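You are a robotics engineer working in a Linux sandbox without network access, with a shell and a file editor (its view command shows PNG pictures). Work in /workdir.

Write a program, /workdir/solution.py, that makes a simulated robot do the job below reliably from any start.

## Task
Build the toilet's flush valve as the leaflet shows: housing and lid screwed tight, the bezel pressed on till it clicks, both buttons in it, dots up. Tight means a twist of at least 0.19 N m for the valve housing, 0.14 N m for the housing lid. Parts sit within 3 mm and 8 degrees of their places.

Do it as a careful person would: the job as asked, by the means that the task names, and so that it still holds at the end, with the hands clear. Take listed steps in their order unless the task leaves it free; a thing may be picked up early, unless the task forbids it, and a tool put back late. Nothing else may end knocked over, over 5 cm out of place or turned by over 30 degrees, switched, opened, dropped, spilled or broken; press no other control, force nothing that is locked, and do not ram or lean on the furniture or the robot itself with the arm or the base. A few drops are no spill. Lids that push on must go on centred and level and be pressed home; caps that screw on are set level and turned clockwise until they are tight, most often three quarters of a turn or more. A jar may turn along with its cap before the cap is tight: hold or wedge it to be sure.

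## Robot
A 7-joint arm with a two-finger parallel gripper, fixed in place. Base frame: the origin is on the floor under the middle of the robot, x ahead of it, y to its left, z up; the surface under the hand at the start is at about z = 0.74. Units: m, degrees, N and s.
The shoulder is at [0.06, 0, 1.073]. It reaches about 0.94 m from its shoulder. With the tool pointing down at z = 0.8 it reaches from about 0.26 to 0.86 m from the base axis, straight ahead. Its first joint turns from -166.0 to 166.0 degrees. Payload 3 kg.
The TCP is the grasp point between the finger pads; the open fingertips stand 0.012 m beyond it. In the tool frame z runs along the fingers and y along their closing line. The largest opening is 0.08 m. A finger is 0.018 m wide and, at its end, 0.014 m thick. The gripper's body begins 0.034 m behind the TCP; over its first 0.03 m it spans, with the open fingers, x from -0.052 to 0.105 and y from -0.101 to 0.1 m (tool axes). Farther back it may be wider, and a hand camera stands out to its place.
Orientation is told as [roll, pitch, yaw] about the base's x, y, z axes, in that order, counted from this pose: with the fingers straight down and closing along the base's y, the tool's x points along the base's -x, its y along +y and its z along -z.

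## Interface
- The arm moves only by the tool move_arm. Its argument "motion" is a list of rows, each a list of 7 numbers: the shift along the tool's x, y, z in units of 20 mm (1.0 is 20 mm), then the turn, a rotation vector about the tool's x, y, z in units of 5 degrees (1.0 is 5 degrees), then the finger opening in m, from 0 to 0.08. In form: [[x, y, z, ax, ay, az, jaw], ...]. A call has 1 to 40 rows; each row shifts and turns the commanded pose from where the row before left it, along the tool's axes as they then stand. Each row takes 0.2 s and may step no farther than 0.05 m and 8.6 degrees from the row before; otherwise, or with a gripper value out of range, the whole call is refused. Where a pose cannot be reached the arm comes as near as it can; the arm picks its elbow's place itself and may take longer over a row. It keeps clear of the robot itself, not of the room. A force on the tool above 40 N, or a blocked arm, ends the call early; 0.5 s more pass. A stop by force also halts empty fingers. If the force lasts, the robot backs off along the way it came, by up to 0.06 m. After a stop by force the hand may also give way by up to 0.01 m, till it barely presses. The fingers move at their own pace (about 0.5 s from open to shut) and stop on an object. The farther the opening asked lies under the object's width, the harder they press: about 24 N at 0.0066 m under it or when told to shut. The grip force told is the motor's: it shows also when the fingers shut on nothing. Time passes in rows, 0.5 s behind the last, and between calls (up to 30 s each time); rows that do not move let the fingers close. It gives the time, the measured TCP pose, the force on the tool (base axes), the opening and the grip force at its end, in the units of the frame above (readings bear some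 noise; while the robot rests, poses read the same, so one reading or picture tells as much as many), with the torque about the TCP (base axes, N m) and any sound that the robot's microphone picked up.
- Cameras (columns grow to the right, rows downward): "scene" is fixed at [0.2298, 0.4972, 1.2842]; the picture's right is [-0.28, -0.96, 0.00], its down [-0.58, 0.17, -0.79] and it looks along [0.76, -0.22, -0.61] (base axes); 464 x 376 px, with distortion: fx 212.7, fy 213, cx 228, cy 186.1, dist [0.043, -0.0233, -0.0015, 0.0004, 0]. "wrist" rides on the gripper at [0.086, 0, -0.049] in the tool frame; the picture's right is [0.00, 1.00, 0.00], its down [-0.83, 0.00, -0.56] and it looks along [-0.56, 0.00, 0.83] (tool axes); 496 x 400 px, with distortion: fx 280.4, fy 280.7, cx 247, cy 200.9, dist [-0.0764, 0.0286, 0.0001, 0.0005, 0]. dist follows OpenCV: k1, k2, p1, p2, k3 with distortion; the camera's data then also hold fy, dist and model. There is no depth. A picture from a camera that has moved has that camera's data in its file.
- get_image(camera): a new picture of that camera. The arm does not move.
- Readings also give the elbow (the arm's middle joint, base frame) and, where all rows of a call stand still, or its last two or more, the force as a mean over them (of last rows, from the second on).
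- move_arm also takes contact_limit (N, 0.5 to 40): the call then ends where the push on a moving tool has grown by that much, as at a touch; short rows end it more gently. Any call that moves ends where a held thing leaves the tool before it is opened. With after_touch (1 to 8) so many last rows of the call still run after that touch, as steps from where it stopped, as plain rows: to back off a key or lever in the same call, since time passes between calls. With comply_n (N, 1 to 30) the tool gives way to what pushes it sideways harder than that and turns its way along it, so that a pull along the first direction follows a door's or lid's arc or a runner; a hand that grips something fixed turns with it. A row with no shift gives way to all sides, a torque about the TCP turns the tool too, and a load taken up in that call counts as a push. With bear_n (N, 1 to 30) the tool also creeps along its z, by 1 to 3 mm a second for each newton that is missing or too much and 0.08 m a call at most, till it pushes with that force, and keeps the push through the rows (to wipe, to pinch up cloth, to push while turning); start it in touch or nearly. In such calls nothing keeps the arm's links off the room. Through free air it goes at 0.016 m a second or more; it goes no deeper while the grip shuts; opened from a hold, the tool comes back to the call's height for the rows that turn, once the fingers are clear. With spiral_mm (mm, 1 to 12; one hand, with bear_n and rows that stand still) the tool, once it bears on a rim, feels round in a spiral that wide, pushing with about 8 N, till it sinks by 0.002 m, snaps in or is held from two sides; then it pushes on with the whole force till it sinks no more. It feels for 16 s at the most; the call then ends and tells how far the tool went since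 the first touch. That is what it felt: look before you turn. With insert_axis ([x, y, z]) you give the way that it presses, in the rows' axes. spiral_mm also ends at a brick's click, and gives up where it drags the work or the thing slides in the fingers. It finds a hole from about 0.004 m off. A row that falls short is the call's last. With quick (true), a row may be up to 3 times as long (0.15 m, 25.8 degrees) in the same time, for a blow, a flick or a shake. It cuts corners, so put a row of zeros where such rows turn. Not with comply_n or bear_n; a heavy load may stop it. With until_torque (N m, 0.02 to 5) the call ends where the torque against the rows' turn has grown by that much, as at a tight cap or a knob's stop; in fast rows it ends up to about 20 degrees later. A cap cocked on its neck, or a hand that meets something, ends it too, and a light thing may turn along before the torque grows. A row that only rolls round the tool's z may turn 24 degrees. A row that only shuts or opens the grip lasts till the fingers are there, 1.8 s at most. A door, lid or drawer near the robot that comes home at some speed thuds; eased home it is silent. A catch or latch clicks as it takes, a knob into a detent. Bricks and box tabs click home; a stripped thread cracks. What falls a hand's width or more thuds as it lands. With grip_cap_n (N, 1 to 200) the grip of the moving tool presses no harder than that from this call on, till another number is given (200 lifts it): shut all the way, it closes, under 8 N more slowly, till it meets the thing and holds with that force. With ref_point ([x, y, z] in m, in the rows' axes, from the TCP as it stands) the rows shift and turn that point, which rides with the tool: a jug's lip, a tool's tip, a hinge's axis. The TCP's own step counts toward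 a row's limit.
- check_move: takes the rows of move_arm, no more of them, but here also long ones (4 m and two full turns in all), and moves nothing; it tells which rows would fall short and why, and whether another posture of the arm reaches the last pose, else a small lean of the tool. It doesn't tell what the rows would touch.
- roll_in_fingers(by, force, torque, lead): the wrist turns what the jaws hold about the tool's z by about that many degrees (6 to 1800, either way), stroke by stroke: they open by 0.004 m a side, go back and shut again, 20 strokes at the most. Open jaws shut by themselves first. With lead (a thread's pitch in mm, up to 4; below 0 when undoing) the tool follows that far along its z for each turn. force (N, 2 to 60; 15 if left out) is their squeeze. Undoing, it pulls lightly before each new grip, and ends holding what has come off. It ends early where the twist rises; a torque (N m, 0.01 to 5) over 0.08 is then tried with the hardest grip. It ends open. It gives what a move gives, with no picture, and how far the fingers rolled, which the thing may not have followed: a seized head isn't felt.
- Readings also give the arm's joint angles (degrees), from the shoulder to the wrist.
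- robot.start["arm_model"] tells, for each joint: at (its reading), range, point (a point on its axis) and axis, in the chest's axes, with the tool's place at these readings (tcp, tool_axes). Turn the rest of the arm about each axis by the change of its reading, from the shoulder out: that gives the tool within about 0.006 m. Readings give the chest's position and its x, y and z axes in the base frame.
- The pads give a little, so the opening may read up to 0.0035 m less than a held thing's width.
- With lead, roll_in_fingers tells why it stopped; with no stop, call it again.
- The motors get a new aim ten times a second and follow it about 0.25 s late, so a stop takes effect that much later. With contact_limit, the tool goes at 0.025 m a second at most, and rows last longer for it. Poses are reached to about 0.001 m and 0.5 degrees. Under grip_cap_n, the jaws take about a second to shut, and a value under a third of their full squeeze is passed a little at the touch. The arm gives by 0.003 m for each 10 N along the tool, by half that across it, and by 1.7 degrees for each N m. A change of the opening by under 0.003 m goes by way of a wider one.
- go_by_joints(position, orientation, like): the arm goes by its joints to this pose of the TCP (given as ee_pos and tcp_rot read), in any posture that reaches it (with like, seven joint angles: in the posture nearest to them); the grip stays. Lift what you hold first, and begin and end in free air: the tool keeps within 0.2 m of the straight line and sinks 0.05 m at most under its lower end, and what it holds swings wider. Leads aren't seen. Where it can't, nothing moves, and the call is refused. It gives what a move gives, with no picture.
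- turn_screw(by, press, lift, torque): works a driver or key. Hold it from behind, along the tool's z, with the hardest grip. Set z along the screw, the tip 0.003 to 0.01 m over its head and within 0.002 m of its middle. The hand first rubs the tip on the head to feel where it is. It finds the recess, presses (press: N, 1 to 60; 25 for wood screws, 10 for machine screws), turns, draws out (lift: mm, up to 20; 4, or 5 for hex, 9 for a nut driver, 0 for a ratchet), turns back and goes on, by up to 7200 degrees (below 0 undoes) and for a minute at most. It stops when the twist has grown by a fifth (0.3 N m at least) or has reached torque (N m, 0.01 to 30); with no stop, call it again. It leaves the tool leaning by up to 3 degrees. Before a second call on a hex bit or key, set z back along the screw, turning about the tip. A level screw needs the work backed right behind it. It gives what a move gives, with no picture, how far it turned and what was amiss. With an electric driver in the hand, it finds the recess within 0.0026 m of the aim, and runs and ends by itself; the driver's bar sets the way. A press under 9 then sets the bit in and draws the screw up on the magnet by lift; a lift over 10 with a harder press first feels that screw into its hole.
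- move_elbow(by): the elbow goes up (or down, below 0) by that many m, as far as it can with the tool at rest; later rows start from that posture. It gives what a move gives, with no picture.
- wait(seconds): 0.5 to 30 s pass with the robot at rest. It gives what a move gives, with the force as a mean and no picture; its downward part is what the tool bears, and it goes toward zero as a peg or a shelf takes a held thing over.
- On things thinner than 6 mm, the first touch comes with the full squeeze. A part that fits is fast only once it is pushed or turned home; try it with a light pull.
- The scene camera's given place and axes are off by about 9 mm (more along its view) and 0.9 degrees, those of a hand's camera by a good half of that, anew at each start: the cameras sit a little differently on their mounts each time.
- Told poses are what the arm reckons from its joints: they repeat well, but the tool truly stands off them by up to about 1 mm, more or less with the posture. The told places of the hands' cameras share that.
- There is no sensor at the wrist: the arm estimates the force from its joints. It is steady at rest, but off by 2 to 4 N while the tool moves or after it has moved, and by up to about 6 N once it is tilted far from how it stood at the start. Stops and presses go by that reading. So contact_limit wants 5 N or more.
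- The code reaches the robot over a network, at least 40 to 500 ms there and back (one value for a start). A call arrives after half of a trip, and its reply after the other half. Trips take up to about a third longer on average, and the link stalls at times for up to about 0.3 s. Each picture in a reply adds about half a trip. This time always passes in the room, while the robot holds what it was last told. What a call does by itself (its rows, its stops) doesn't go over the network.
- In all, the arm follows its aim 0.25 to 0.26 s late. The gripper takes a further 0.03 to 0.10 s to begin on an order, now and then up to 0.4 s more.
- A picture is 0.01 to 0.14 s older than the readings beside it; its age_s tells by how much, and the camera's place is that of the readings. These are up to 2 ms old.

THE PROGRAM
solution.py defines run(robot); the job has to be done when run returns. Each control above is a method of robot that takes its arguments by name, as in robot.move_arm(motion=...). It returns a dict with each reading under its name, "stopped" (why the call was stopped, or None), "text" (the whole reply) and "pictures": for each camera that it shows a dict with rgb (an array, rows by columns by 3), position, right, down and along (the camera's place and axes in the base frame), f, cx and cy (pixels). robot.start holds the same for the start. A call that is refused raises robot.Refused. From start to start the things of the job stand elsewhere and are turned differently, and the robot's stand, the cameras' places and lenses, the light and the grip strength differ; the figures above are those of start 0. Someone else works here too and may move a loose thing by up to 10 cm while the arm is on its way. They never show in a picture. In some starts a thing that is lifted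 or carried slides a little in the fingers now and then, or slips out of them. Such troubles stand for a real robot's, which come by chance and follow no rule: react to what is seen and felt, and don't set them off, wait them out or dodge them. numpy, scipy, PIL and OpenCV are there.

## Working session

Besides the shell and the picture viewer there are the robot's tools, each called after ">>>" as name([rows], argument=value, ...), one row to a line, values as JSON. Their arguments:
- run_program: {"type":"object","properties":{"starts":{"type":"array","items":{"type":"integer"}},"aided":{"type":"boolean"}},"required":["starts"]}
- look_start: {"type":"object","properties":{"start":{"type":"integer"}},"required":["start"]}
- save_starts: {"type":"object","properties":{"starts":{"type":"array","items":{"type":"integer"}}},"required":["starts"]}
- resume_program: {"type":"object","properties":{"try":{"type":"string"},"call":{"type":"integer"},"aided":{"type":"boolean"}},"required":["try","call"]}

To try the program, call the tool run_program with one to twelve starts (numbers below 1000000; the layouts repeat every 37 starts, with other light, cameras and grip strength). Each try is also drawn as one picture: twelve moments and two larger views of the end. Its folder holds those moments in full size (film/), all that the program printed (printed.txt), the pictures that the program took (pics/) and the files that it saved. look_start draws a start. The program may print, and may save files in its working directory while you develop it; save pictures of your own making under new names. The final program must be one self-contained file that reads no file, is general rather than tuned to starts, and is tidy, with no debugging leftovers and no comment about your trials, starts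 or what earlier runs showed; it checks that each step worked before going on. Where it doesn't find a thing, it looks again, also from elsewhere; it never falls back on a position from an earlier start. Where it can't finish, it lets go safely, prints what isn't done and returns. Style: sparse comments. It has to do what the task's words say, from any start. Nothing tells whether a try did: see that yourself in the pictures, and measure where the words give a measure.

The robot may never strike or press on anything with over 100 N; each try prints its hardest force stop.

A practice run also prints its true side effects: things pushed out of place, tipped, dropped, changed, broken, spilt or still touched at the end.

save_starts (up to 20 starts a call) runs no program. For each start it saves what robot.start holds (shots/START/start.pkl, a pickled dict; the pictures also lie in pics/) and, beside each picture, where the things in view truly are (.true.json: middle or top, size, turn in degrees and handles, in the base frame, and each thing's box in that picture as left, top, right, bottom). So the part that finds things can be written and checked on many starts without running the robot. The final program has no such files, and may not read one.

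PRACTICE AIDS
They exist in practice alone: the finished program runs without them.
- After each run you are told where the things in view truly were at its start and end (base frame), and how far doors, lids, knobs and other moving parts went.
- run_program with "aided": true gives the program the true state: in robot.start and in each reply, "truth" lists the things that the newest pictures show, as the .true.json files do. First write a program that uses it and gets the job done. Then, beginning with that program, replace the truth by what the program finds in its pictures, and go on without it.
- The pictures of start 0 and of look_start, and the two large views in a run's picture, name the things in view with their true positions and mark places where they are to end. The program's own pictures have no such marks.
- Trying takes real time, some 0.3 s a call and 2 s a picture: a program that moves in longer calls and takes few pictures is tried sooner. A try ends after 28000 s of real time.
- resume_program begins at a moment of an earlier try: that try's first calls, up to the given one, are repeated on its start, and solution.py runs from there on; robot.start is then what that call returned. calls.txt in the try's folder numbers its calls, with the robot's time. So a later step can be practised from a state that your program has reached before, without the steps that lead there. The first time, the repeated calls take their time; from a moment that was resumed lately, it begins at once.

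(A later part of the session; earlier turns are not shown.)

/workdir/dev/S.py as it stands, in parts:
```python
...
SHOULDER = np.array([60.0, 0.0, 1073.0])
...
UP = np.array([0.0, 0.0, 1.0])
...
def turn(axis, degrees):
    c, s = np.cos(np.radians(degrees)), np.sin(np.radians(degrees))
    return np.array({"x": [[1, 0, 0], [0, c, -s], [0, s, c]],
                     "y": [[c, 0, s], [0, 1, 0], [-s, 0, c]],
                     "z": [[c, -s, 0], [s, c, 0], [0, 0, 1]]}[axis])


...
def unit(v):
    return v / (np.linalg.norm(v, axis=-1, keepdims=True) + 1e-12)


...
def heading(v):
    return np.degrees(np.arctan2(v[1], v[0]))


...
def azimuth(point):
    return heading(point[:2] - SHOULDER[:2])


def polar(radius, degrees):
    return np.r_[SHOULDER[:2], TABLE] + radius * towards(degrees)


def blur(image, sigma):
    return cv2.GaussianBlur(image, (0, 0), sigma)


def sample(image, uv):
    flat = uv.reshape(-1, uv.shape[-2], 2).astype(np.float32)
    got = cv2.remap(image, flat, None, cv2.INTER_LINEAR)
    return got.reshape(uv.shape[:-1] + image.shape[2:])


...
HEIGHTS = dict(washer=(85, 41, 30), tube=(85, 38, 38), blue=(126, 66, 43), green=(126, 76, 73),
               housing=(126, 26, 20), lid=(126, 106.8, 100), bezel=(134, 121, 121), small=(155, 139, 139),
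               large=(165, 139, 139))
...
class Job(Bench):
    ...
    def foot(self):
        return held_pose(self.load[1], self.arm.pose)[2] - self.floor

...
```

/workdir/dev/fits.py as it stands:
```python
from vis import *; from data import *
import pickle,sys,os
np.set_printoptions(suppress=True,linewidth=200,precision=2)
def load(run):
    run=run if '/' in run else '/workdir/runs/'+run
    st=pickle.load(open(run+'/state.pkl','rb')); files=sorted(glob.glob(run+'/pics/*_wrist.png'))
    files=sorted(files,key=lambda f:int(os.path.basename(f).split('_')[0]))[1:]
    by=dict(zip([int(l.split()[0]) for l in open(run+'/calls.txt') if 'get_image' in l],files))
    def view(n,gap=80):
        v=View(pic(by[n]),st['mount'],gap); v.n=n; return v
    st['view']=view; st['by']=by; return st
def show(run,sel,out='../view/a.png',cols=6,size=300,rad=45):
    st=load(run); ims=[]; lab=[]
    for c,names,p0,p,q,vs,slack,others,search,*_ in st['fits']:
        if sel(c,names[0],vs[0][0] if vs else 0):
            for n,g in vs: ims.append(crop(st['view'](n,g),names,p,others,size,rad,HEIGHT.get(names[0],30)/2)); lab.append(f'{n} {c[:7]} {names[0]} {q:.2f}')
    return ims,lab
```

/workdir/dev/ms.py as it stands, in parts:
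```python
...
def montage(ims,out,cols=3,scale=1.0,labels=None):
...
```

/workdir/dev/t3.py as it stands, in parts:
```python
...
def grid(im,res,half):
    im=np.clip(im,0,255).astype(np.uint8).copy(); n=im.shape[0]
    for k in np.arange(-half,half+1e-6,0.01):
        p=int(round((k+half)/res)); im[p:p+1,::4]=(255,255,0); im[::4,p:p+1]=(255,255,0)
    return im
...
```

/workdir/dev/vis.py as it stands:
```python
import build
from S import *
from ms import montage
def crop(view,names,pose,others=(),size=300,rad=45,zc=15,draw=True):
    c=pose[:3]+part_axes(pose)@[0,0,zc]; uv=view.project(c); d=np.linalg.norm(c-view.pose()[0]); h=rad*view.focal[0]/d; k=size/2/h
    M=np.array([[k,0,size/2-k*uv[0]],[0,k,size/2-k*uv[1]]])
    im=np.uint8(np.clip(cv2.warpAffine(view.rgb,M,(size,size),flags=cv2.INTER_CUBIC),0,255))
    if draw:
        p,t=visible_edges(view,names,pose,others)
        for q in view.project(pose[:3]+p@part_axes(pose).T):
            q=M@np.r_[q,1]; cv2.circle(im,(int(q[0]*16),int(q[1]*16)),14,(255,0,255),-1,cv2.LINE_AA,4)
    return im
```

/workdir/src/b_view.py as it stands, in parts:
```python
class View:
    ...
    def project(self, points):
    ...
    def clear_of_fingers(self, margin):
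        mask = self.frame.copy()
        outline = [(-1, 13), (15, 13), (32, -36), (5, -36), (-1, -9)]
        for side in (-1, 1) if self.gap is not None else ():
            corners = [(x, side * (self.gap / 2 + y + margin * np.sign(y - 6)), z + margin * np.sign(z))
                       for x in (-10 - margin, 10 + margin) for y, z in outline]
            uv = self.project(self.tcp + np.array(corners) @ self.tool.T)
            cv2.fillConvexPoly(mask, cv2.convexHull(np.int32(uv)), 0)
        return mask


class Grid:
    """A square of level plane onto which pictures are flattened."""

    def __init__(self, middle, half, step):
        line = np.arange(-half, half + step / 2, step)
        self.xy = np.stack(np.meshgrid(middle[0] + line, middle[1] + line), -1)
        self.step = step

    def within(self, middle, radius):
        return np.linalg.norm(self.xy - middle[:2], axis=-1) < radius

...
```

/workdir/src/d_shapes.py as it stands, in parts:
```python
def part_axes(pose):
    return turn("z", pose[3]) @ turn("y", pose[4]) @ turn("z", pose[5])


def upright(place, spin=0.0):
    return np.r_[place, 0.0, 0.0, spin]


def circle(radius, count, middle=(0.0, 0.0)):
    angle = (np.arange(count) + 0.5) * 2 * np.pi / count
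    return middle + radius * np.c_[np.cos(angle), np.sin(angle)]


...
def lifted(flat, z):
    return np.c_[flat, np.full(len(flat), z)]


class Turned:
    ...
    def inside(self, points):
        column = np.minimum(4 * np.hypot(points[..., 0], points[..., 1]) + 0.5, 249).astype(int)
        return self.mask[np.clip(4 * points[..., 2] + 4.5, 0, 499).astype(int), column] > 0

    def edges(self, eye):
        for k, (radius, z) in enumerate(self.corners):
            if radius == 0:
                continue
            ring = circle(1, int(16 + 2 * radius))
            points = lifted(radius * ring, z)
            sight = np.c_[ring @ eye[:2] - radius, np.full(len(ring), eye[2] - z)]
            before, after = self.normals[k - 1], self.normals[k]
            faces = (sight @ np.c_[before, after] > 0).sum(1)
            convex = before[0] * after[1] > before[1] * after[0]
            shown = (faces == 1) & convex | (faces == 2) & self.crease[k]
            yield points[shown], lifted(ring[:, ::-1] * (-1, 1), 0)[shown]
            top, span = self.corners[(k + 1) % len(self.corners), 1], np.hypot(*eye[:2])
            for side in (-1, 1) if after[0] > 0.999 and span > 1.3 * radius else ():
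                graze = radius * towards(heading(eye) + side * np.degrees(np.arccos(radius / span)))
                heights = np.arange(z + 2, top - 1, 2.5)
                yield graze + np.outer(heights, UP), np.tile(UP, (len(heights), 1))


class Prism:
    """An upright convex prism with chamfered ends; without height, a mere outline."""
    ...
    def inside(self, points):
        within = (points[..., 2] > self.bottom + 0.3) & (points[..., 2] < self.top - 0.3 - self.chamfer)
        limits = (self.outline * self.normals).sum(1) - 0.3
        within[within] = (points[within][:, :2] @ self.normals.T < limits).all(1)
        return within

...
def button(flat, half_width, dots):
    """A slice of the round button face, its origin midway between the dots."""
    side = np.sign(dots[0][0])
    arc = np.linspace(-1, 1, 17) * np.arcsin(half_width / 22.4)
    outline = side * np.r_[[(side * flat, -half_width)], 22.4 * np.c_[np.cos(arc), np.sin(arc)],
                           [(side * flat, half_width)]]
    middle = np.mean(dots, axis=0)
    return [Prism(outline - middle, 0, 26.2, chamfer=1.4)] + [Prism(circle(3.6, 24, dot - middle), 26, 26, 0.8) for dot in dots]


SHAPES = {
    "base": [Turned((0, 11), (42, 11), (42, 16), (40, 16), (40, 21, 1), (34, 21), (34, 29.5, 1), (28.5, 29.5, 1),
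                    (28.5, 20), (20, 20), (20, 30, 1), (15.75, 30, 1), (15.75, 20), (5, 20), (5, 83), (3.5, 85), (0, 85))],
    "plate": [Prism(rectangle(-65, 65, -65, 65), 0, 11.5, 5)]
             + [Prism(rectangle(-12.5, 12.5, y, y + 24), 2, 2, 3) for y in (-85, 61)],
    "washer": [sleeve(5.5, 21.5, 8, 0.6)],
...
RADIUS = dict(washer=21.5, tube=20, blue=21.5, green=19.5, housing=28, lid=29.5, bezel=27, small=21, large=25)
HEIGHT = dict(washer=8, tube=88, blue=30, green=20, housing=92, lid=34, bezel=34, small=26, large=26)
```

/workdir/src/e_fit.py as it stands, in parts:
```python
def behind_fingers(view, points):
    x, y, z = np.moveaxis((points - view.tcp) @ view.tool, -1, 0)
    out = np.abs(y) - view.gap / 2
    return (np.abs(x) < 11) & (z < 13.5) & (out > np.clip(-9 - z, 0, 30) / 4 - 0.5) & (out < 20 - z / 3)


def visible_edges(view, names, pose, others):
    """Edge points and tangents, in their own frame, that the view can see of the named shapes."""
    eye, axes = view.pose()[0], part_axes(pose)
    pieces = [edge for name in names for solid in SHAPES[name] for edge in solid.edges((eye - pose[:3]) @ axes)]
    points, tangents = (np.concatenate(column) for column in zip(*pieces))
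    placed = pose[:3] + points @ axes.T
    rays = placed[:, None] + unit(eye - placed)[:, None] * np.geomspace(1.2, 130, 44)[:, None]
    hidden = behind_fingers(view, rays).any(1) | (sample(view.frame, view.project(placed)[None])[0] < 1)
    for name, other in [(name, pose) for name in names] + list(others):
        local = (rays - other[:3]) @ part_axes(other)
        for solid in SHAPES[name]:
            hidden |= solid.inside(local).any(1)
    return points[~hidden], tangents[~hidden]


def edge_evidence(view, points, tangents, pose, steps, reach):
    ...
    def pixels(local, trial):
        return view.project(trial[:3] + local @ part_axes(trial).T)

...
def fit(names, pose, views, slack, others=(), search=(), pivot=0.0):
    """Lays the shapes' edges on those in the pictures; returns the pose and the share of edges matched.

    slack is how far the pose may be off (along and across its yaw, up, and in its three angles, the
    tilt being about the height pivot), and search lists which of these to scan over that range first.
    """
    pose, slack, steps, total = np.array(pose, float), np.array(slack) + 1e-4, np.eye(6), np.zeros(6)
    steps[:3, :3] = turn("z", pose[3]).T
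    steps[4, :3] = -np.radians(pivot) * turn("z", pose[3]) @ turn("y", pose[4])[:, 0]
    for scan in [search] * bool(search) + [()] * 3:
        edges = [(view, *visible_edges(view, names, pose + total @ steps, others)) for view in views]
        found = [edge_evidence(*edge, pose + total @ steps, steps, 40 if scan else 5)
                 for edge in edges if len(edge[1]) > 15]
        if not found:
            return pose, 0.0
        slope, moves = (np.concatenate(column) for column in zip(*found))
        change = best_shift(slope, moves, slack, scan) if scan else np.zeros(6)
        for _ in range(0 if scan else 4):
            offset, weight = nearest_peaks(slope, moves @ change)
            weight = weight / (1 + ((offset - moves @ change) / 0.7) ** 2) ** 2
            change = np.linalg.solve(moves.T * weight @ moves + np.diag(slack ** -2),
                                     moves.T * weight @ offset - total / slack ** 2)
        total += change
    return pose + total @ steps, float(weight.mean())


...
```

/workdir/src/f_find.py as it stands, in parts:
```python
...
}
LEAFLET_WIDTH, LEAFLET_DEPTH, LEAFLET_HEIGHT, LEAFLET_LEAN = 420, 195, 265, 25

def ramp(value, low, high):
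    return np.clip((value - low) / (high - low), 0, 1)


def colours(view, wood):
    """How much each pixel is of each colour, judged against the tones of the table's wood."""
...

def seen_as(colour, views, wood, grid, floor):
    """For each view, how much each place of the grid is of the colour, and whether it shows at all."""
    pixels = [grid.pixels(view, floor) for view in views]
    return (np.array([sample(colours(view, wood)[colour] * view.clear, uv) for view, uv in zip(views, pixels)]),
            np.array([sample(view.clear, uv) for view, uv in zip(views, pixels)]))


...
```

```bash
cd /workdir; cp -r src src_v1; python3 - <<'E'
import re
def sub(f,a,b):
    s=open(f).read(); assert s.count(a)==1,(f,a,s.count(a)); open(f,'w').write(s.replace(a,b))
f='src/d_shapes.py'
sub(f,'''def circle(radius, count''','''def placed(points, pose):
    return pose[:3] + points @ part_axes(pose).T


def circle(radius, count''')
sub(f,'''    def edges(self, eye):
        for k, (radius, z) in''','''    def skin(self):
        sides = zip(self.corners, np.roll(self.corners, -1, 0), self.normals)
        rings = [ring for start, end, normal in sides if normal[0] > -0.5
                 for ring in np.linspace(start, end, int(np.linalg.norm(end - start) / 9) + 1, endpoint=False)]
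        return np.concatenate([lifted(circle(radius, int(radius) + 2), z) for radius, z in rings])

    def edges(self, eye):
        for k, (radius, z) in''')
sub(f,'''    def edges(self, eye):
        cut, tangents''','''    def skin(self):
        rings = np.r_[self.rim[::3], self.rim[::6] / 2]
        return np.concatenate([lifted(rings, z) for z in np.linspace(self.bottom, self.top, 4)])

    def edges(self, eye):
        cut, tangents''')
sub(f,'''    return [Prism(outline - middle, 0, 26.2, chamfer=1.4)] + [Prism(circle(3.6, 24, dot - middle), 26, 26, 0.8) for dot in dots]''',
'''    marks = [Prism(circle(3.6, 24, dot - middle), 26, 26, 0.8) for dot in dots]
    return [Prism(outline - middle, 0, 26.2, chamfer=1.4)] + marks''')
open(f,'a').write('''SKIN = {name: solids[0].skin() for name, solids in SHAPES.items()}
# The tilts at which each part may come to rest after a fall, and where along its axis it is then gripped.
TIPPED = dict(washer={90: 4}, tube={96.6: 73}, blue={90: 21}, green={90: 15}, housing={90: 80, 180: 12},
              lid={90: 12, 125: 12, 180: 10}, bezel={70: 26, 90: 26, 180: 24},
              small={90: 20, -90: 20, 180: 6}, large={90: 20, -90: 20, 180: 6})


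def middle_of(name, pose):
    return placed(HEIGHT[name] / 2 * UP, pose)


def bottom_of(name, pose):
    return placed(SKIN[name], pose)[:, 2].min()


def resting(name, place, yaw, tilt, spin=0.0):
    """The pose of a part that touches the place's level with its middle over the place."""
    pose = np.r_[0.0, 0.0, 0.0, yaw, tilt, spin]
    pose[:3] = place - np.r_[middle_of(name, pose)[:2], bottom_of(name, pose)]
    return pose


def told_from(yaw, name, pose):
    """The pose nearest to the given one that tilts only along that yaw."""
    axes = turn("z", -yaw) @ part_axes(pose)
    tilt = np.degrees(np.arctan2(axes[0, 2], axes[2, 2]))
    told = np.r_[pose[:3], yaw, tilt, heading(turn("y", -tilt) @ axes[:, 0])]
    told[:3] += middle_of(name, pose) - middle_of(name, told)
    return told
''')
f='src/e_fit.py'
sub(f,'''    placed = pose[:3] + points @ axes.T
    rays = placed[:, None] + unit(eye - placed)[:, None] * np.geomspace(1.2, 130, 44)[:, None]
    hidden = behind_fingers(view, rays).any(1) | (sample(view.frame, view.project(placed)[None])[0] < 1)
    for name, other in [(name, pose) for name in names] + list(others):
        local = (rays - other[:3]) @ part_axes(other)
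        for solid in SHAPES[name]:
            hidden |= solid.inside(local).any(1)
    return points[~hidden], tangents[~hidden]
''','''    shown = in_sight(view, placed(points, pose), [(name, pose) for name in names] + list(others))
    return points[shown], tangents[shown]
''')
sub(f,'''def visible_edges(''','''def in_sight(view, points, things):
    rays = points[:, None] + unit(view.pose()[0] - points)[:, None] * np.geomspace(1.2, 170, 46)[:, None]
    hidden = behind_fingers(view, rays).any(1) | (sample(view.frame, view.project(points)[None])[0] < 1)
    for name, pose in things:
        local = (rays - pose[:3]) @ part_axes(pose)
        for solid in SHAPES[name]:
            hidden |= solid.inside(local).any(1)
    return ~hidden


def visible_edges(''')
sub(f,'''        return view.project(trial[:3] + local @ part_axes(trial).T)''','''        return view.project(placed(local, trial))''')
sub(f,'''    slack is how far the pose may be off (along and across its yaw, up, and in its three angles, the
    tilt being about the height pivot), and search lists which of these to scan over that range first.''',
'''    slack is how far the pose may be off (along and across its yaw, up, and in its three angles, which turn
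    about the height pivot on its axis), and search lists which of these to scan over that range first.''')
sub(f,'''    steps[4, :3] = ''','''    steps[3, :3] = -np.radians(pivot) * np.cross(UP, part_axes(pose)[:, 2])
    steps[4, :3] = ''')
sub('src/b_view.py','''class Grid:''','''    def covered(self, points):
        mask = cv2.fillConvexPoly(np.zeros_like(self.frame), cv2.convexHull(np.int32(self.project(points))), 1)
        return cv2.dilate(mask, np.ones((5, 5)))


class Grid:''')
s=open('src/b_view.py').read().replace("        return mask\n\n\n    def covered","        return mask\n\n    def covered"); open('src/b_view.py','w').write(s)
f='src/f_find.py'
sub(f,'''LEAFLET_WIDTH, ''','''COLOUR = dict(washer="red", tube="grey", blue="blue", green="green", housing="grey", lid="dark", bezel="grey",
              small="grey", large="grey")
# Coloured points that tell a part's top from its foot.
MARKS = dict(small=("green", lifted(circle(1.5, 6), 26.2)),
             large=("blue", lifted(np.r_[circle(1.5, 3, (0, -5.5)), circle(1.5, 3, (0, 5.5))], 26.2)),
             housing=("white", lifted(circle(25.8, 24), 86)))
LEAFLET_WIDTH, ''')
sub(f,'''def seen_as(''','''def traces(name, views, wood, grid, floor, known, plate):
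    """Middles of the patches of the part's colour that no known thing accounts for, the largest first."""
    total, count = 0, 0
    for view in views:
        free = view.clear * (1 - np.max([view.covered(points) for points in known], axis=0))
        own, pale = colours(view, wood)[COLOUR[name]] * free, view.covered(plate) * free > 0
        if pale.any():
            tones = view.tones[pale]
            own[pale] *= ramp(np.linalg.norm(tones - np.median(tones, axis=0), axis=1), 0.1, 0.25)
        uv = grid.pixels(view, floor + min(RADIUS[name], HEIGHT[name] / 2))
        total, count = total + sample(own, uv), count + sample(free, uv)
    share = blur(total / (count + 0.3), 3 / grid.step) * grid.within(SHOULDER, 950)
    _, _, stats, middles = cv2.connectedComponentsWithStats(np.uint8(share > 0.45))
    areas = stats[:, cv2.CC_STAT_AREA] * grid.step ** 2
    return [np.r_[grid.xy[0, 0] + grid.step * middles[k], floor] for k in np.argsort(-areas)
            if 80 < areas[k] < 4 * RADIUS[name] * (HEIGHT[name] + RADIUS[name])]


def mark_evidence(name, pose, views, painted, others):
    """Above zero where the part's marks show at its top, below zero where they show at its foot."""
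    colour, points = MARKS[name]
    evidence = 0.0
    for sign, end in ((1, points), (-1, points * (1, 1, -1) + HEIGHT[name] * UP)):
        spots = placed(end, pose)
        seen = np.concatenate([sample(paint[colour], view.project(spots)[None])[0]
                               [in_sight(view, spots, [(name, pose), *others])] for view, paint in zip(views, painted)])
        evidence += sign * (seen - 0.25).sum() / (len(seen) + 2)
    return evidence


def fit_fallen(name, place, views, wood, others, uneven):
    """The pose of a part that has come to rest near the place in any way, and how well it fits."""
    painted, pivot = [colours(view, wood) for view in views], HEIGHT[name] / 2

    def merit(found):
        return found[1] + (0.3 * mark_evidence(name, found[0], views, painted, others) if name in MARKS else 0)

    tries = [fit([name], resting(name, place, yaw, tilt), views, (max(8, HEIGHT[name] / 3), 8, 0, 10, 0, 0),
                 others, (0, 1, 3), pivot) for tilt in (0, *TIPPED[name])
             for yaw in (range(0, 360, 20) if tilt % 180 or name in ("small", "large", "bezel") else (0,))]
    tries = sorted(tries, key=merit)[-6:]
    tries += [fit([name], pose, views, (3, 3, 0, 4, 0, 0), others, (0, 1), pivot) for pose, _ in tries]
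    return max(tries, key=merit)


def seen_as(''')
E
cd dev; cat > g3.py <<'E'
from fits import *
import time
def leaflet_pts(l,floor):
    aside, up = np.mgrid[-1:1:36j, 0:LEAFLET_HEIGHT:22j].reshape(2, -1)
    face = np.c_[up * np.tan(np.radians(LEAFLET_LEAN)) - 5, aside * (LEAFLET_WIDTH / 2 + 5), up]
    prop = np.c_[LEAFLET_DEPTH - face[:, 0] / 2, face[:, 1:]][::2]
    return placed(np.r_[face, prop],upright(np.r_[l[:2], floor], l[2]))
ims=[];lab=[]
for run,n0,name in (('014_start2',338,'small'),('014_start4',396,'small'),('014_start9',369,'large'),('014_start1',99,'tube'),('014_start23',89,'tube')):
    st=load(run); ns=[n for n in st['by'] if n>n0]
    things={**st['loose'],**st['built'],'base':st['base']}; things.pop(name,None)
    known=[placed(SKIN[k],p) for k,p in things.items()]+[leaflet_pts(st['leaflet'],st['floor'])]+[placed(s.skin(),st['base']) for s in SHAPES['plate'][1:]]
    plate=placed(SKIN['plate'],st['base'])
    for sel in (ns[3:12],ns[12:24],ns[:3]):
        views=[st['view'](n) for n in sel]; t=time.time()
        tr=traces(name,views,st['wood'],Grid(polar(550,azimuth(st['base'])),700,2.0),st['floor'],known,plate)
        print(run,len(sel),[p[:2].round().tolist() for p in tr],round(time.time()-t,1))
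    t=time.time(); others=list(things.items())
    pose,q=fit_fallen(name,tr[0],views,st['wood'],others,False); print(pose,middle_of(name,pose),q,time.time()-t)
    for v in views: ims.append(crop(v,[name],pose,others,240,HEIGHT[name]*.8+10,HEIGHT[name]/2)); lab.append(f'{run[4:]} {q:.2f} t{pose[4]:.0f}')
montage(ims,'../view/a.png',6,1.0,lab); print({k:len(v) for k,v in SKIN.items()})
E
python3 g3.py
```

```text
014_start2 9 [[219.0, 206.0], [679.0, 331.0], [586.0, 155.0], [163.0, -124.0]] 0.2
014_start2 11 [[188.0, -194.0], [93.0, -230.0], [205.0, 168.0], [116.0, 250.0], [678.0, 331.0], [3.0, 247.0], [219.0, 130.0], [229.0, -112.0]] 0.2
014_start2 3 [[545.0, 129.0], [682.0, 330.0], [495.0, 555.0]] 0.1
[550.   141.36 747.97 270.51  90.    -0.  ] [550.12 128.36 747.97] 0.16067002706383263 5.130333662033081
014_start4 9 [[342.0, -417.0], [561.0, 424.0], [643.0, 275.0], [589.0, 304.0], [895.0, -445.0]] 0.2
014_start4 12 [[162.0, -203.0], [122.0, 209.0], [62.0, 256.0], [222.0, -146.0], [564.0, 424.0], [227.0, 134.0], [784.0, -465.0], [743.0, -462.0], [639.0, 281.0], [581.0, 189.0]] 0.2
014_start4 3 [[565.0, 423.0], [442.0, 95.0]] 0.1
[567.44 436.38 748.15 251.43  90.     0.  ] [563.3  424.06 748.15] 0.36691499775271974 4.389215469360352
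014_start9 9 [[219.0, 205.0], [527.0, -18.0], [998.0, -107.0], [164.0, -123.0], [642.0, 122.0], [586.0, 44.0], [589.0, 153.0]] 0.2
014_start9 12 [[188.0, -191.0], [97.0, -223.0], [207.0, 159.0], [115.0, 248.0], [526.0, -19.0], [2.0, 246.0], [228.0, -108.0]] 0.2
014_start9 3 [[526.0, -18.0], [333.0, 323.0]] 0.1
[531.71 -31.86 752.99 270.18 -90.     0.  ] [531.67 -18.86 752.99] 0.3336245320027086 8.345930576324463
014_start1 9 [[131.0, 185.0], [221.0, 215.0], [652.0, -46.0], [232.0, -105.0]] 0.2
014_start1 11 [[49.0, 210.0], [109.0, -225.0], [195.0, -191.0], [651.0, -47.0], [207.0, 167.0], [113.0, 253.0], [6.0, 253.0]] 0.2
014_start1 3 [[652.0, -45.0]] 0.1
[640.17 -11.79 761.06 290.4   96.6    0.  ] [655.4  -52.75 756.  ] 0.6925235398174845 1.5501961708068848
014_start23 9 [[113.0, 197.0], [201.0, 258.0], [643.0, -62.0], [388.0, 883.0]] 0.2
014_start23 12 [[22.0, 210.0], [151.0, -221.0], [643.0, -63.0], [71.0, 259.0], [220.0, -164.0], [-33.0, 250.0], [741.0, -506.0], [207.0, 164.0], [99.0, 454.0], [188.0, 217.0]] 0.2
014_start23 3 [[644.0, -56.0]] 0.1
[642.03 -25.69 760.81 273.35  96.6    0.  ] [644.59 -69.32 755.75] 0.6838581136926998 1.3993480205535889
{'base': 529, 'plate': 212, 'washer': 128, 'tube': 226, 'blue': 173, 'green': 117, 'housing': 462, 'lid': 306, 'bezel': 262, 'small': 128, 'large': 156}
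```

View /workdir/view/a.png

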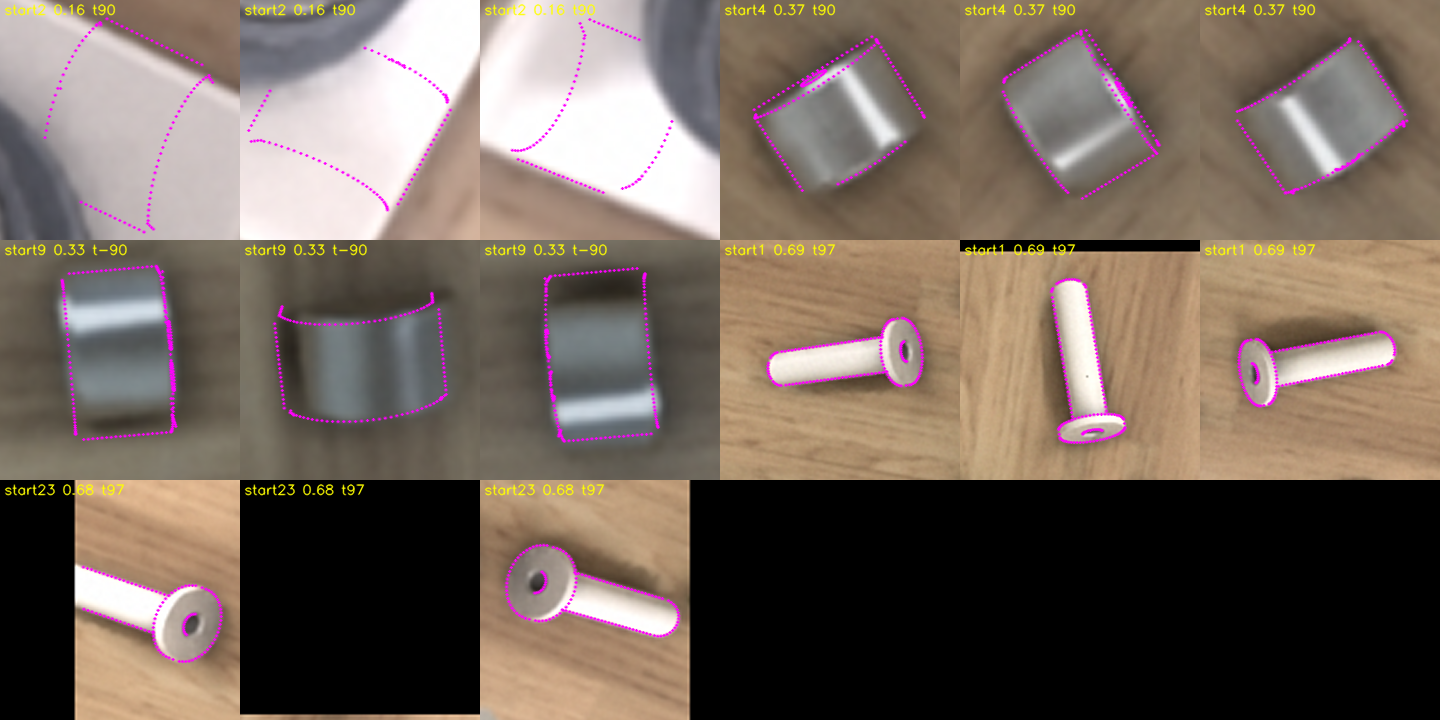

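```bash
cd /workdir; grep -h "fit@look_at_hold" runs/01[34]_*/log.txt | awk '{q=substr($NF,3); k=$2 $3; if(k!=last){if(last!="")print nm,best; best=q; last=k; nm=$3} else if(q>best)best=q}' | sort -k1,1 -k2,2n | awk '{a[$1]=a[$1]" "$2; n[$1]++} END{for(k in a) print k,n[k],substr(a[k],1,45)}'; echo; grep -h "fit@inspect" runs/01[34]_*/log.txt | awk '{print $3,substr($NF,3)}' | sort -k1,1 -k2,2n | awk '{a[$1]=a[$1]" "$2} END{for(k in a) print k,a[k]}'
cd dev; cat > g4.py <<'E'
from fits import *
order=list(HEIGHTS); out={}
for run in sorted(glob.glob('/workdir/runs/014_*')):
    st=load(run); ins=[f for f in st['fits'] if f[0]=='inspect']
    for a,b in zip(ins,ins[1:]):
        c,names,p0,p,q,vs,slack,others,search,pv=b
        r=fit(names,p0,[st['view'](n,g) for n,g in a[5]],slack,others,search)
        out.setdefault(names[0],[]).append(f'{r[1]:.2f}/{r[0][2]-p0[2]:.0f}')
for k,v in out.items(): print(k,*v)
E
python3 g4.py
```

```text
['washer'] 53  0.55 0.58 0.58 0.58 0.60 0.60 0.62 0.63 0.63
['tube'] 43  0.06 0.06 0.34 0.41 0.42 0.43 0.44 0.46 0.46
['bezel'] 50  0.28 0.28 0.29 0.34 0.34 0.35 0.36 0.36 0.39
['green'] 46  0.61 0.72 0.72 0.73 0.73 0.73 0.73 0.74 0.74
['blue'] 40  0.61 0.61 0.63 0.64 0.64 0.69 0.69 0.70 0.71
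['lid'] 44  0.42 0.43 0.44 0.47 0.47 0.48 0.48 0.48 0.49
['housing'] 61  0.19 0.23 0.24 0.24 0.24 0.25 0.25 0.26 0.26
['small'] 68  0.16 0.18 0.31 0.35 0.38 0.40 0.42 0.42 0.43
['large'] 50  0.27 0.28 0.28 0.29 0.29 0.30 0.33 0.35 0.38

['washer']  0.45 0.54 0.55 0.55 0.56 0.59 0.59 0.60 0.60 0.61 0.61 0.62 0.63 0.65 0.65 0.65 0.65 0.71
['tube']  0.50 0.51 0.53 0.53 0.54 0.54 0.56 0.57 0.57 0.58 0.58 0.59 0.60 0.61 0.63 0.63
['bezel']  0.35 0.38 0.39 0.40 0.41 0.42 0.42 0.44 0.45 0.46 0.47 0.53 0.54 0.54 0.56 0.59
['green']  0.48 0.53 0.54 0.54 0.55 0.55 0.55 0.57 0.59 0.59 0.60 0.60 0.63 0.65 0.66 0.66
['blue']  0.46 0.47 0.47 0.48 0.48 0.52 0.55 0.55 0.55 0.56 0.57 0.58 0.58 0.62 0.63 0.64
['lid']  0.37 0.38 0.43 0.45 0.46 0.46 0.48 0.48 0.50 0.51 0.52 0.52 0.53 0.53 0.55 0.56
['housing']  0.42 0.42 0.45 0.45 0.45 0.46 0.46 0.46 0.47 0.50 0.50 0.51 0.52 0.52 0.53 0.54
['small']  0.25 0.29 0.29 0.40 0.41 0.43 0.46 0.46 0.48 0.52 0.54 0.57 0.59
['large']  0.33 0.45 0.45 0.50 0.58 0.58 0.58 0.62 0.68
tube 0.09/-3 0.09/-3 0.09/-2 0.10/-4 0.08/-2 0.12/-2 0.11/-4 0.08/-4 0.11/-3 0.08/-3
blue 0.18/-1 0.17/-0 0.19/-0 0.15/1 0.20/-1 0.21/-2 0.20/-0 0.13/1 0.21/-1 0.15/0
green 0.12/-4 0.15/-2 0.11/-6 0.14/-2 0.22/-2 0.14/-3 0.12/-4 0.17/-2 0.17/-3 0.10/-8
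housing 0.10/-11 0.10/-7 0.08/-7 0.07/-9 0.11/-12 0.11/-9 0.13/-13 0.08/-8 0.12/-8 0.06/-6
lid 0.10/-13 0.09/-12 0.09/-12 0.07/7 0.10/-12 0.09/-12 0.11/3 0.06/8 0.11/-12 0.11/-12
bezel 0.06/2 0.06/7 0.06/-6 0.05/7 0.06/-10 0.07/-8 0.05/8 0.06/-9 0.07/-3 0.04/8
small 0.20/-8 0.16/-5 0.19/-7 0.20/-7 0.29/-10 0.18/-11 0.15/-6 0.14/-6
large 0.11/-4 0.13/-3 0.13/3 0.17/-6 0.25/-6 0.17/4
```

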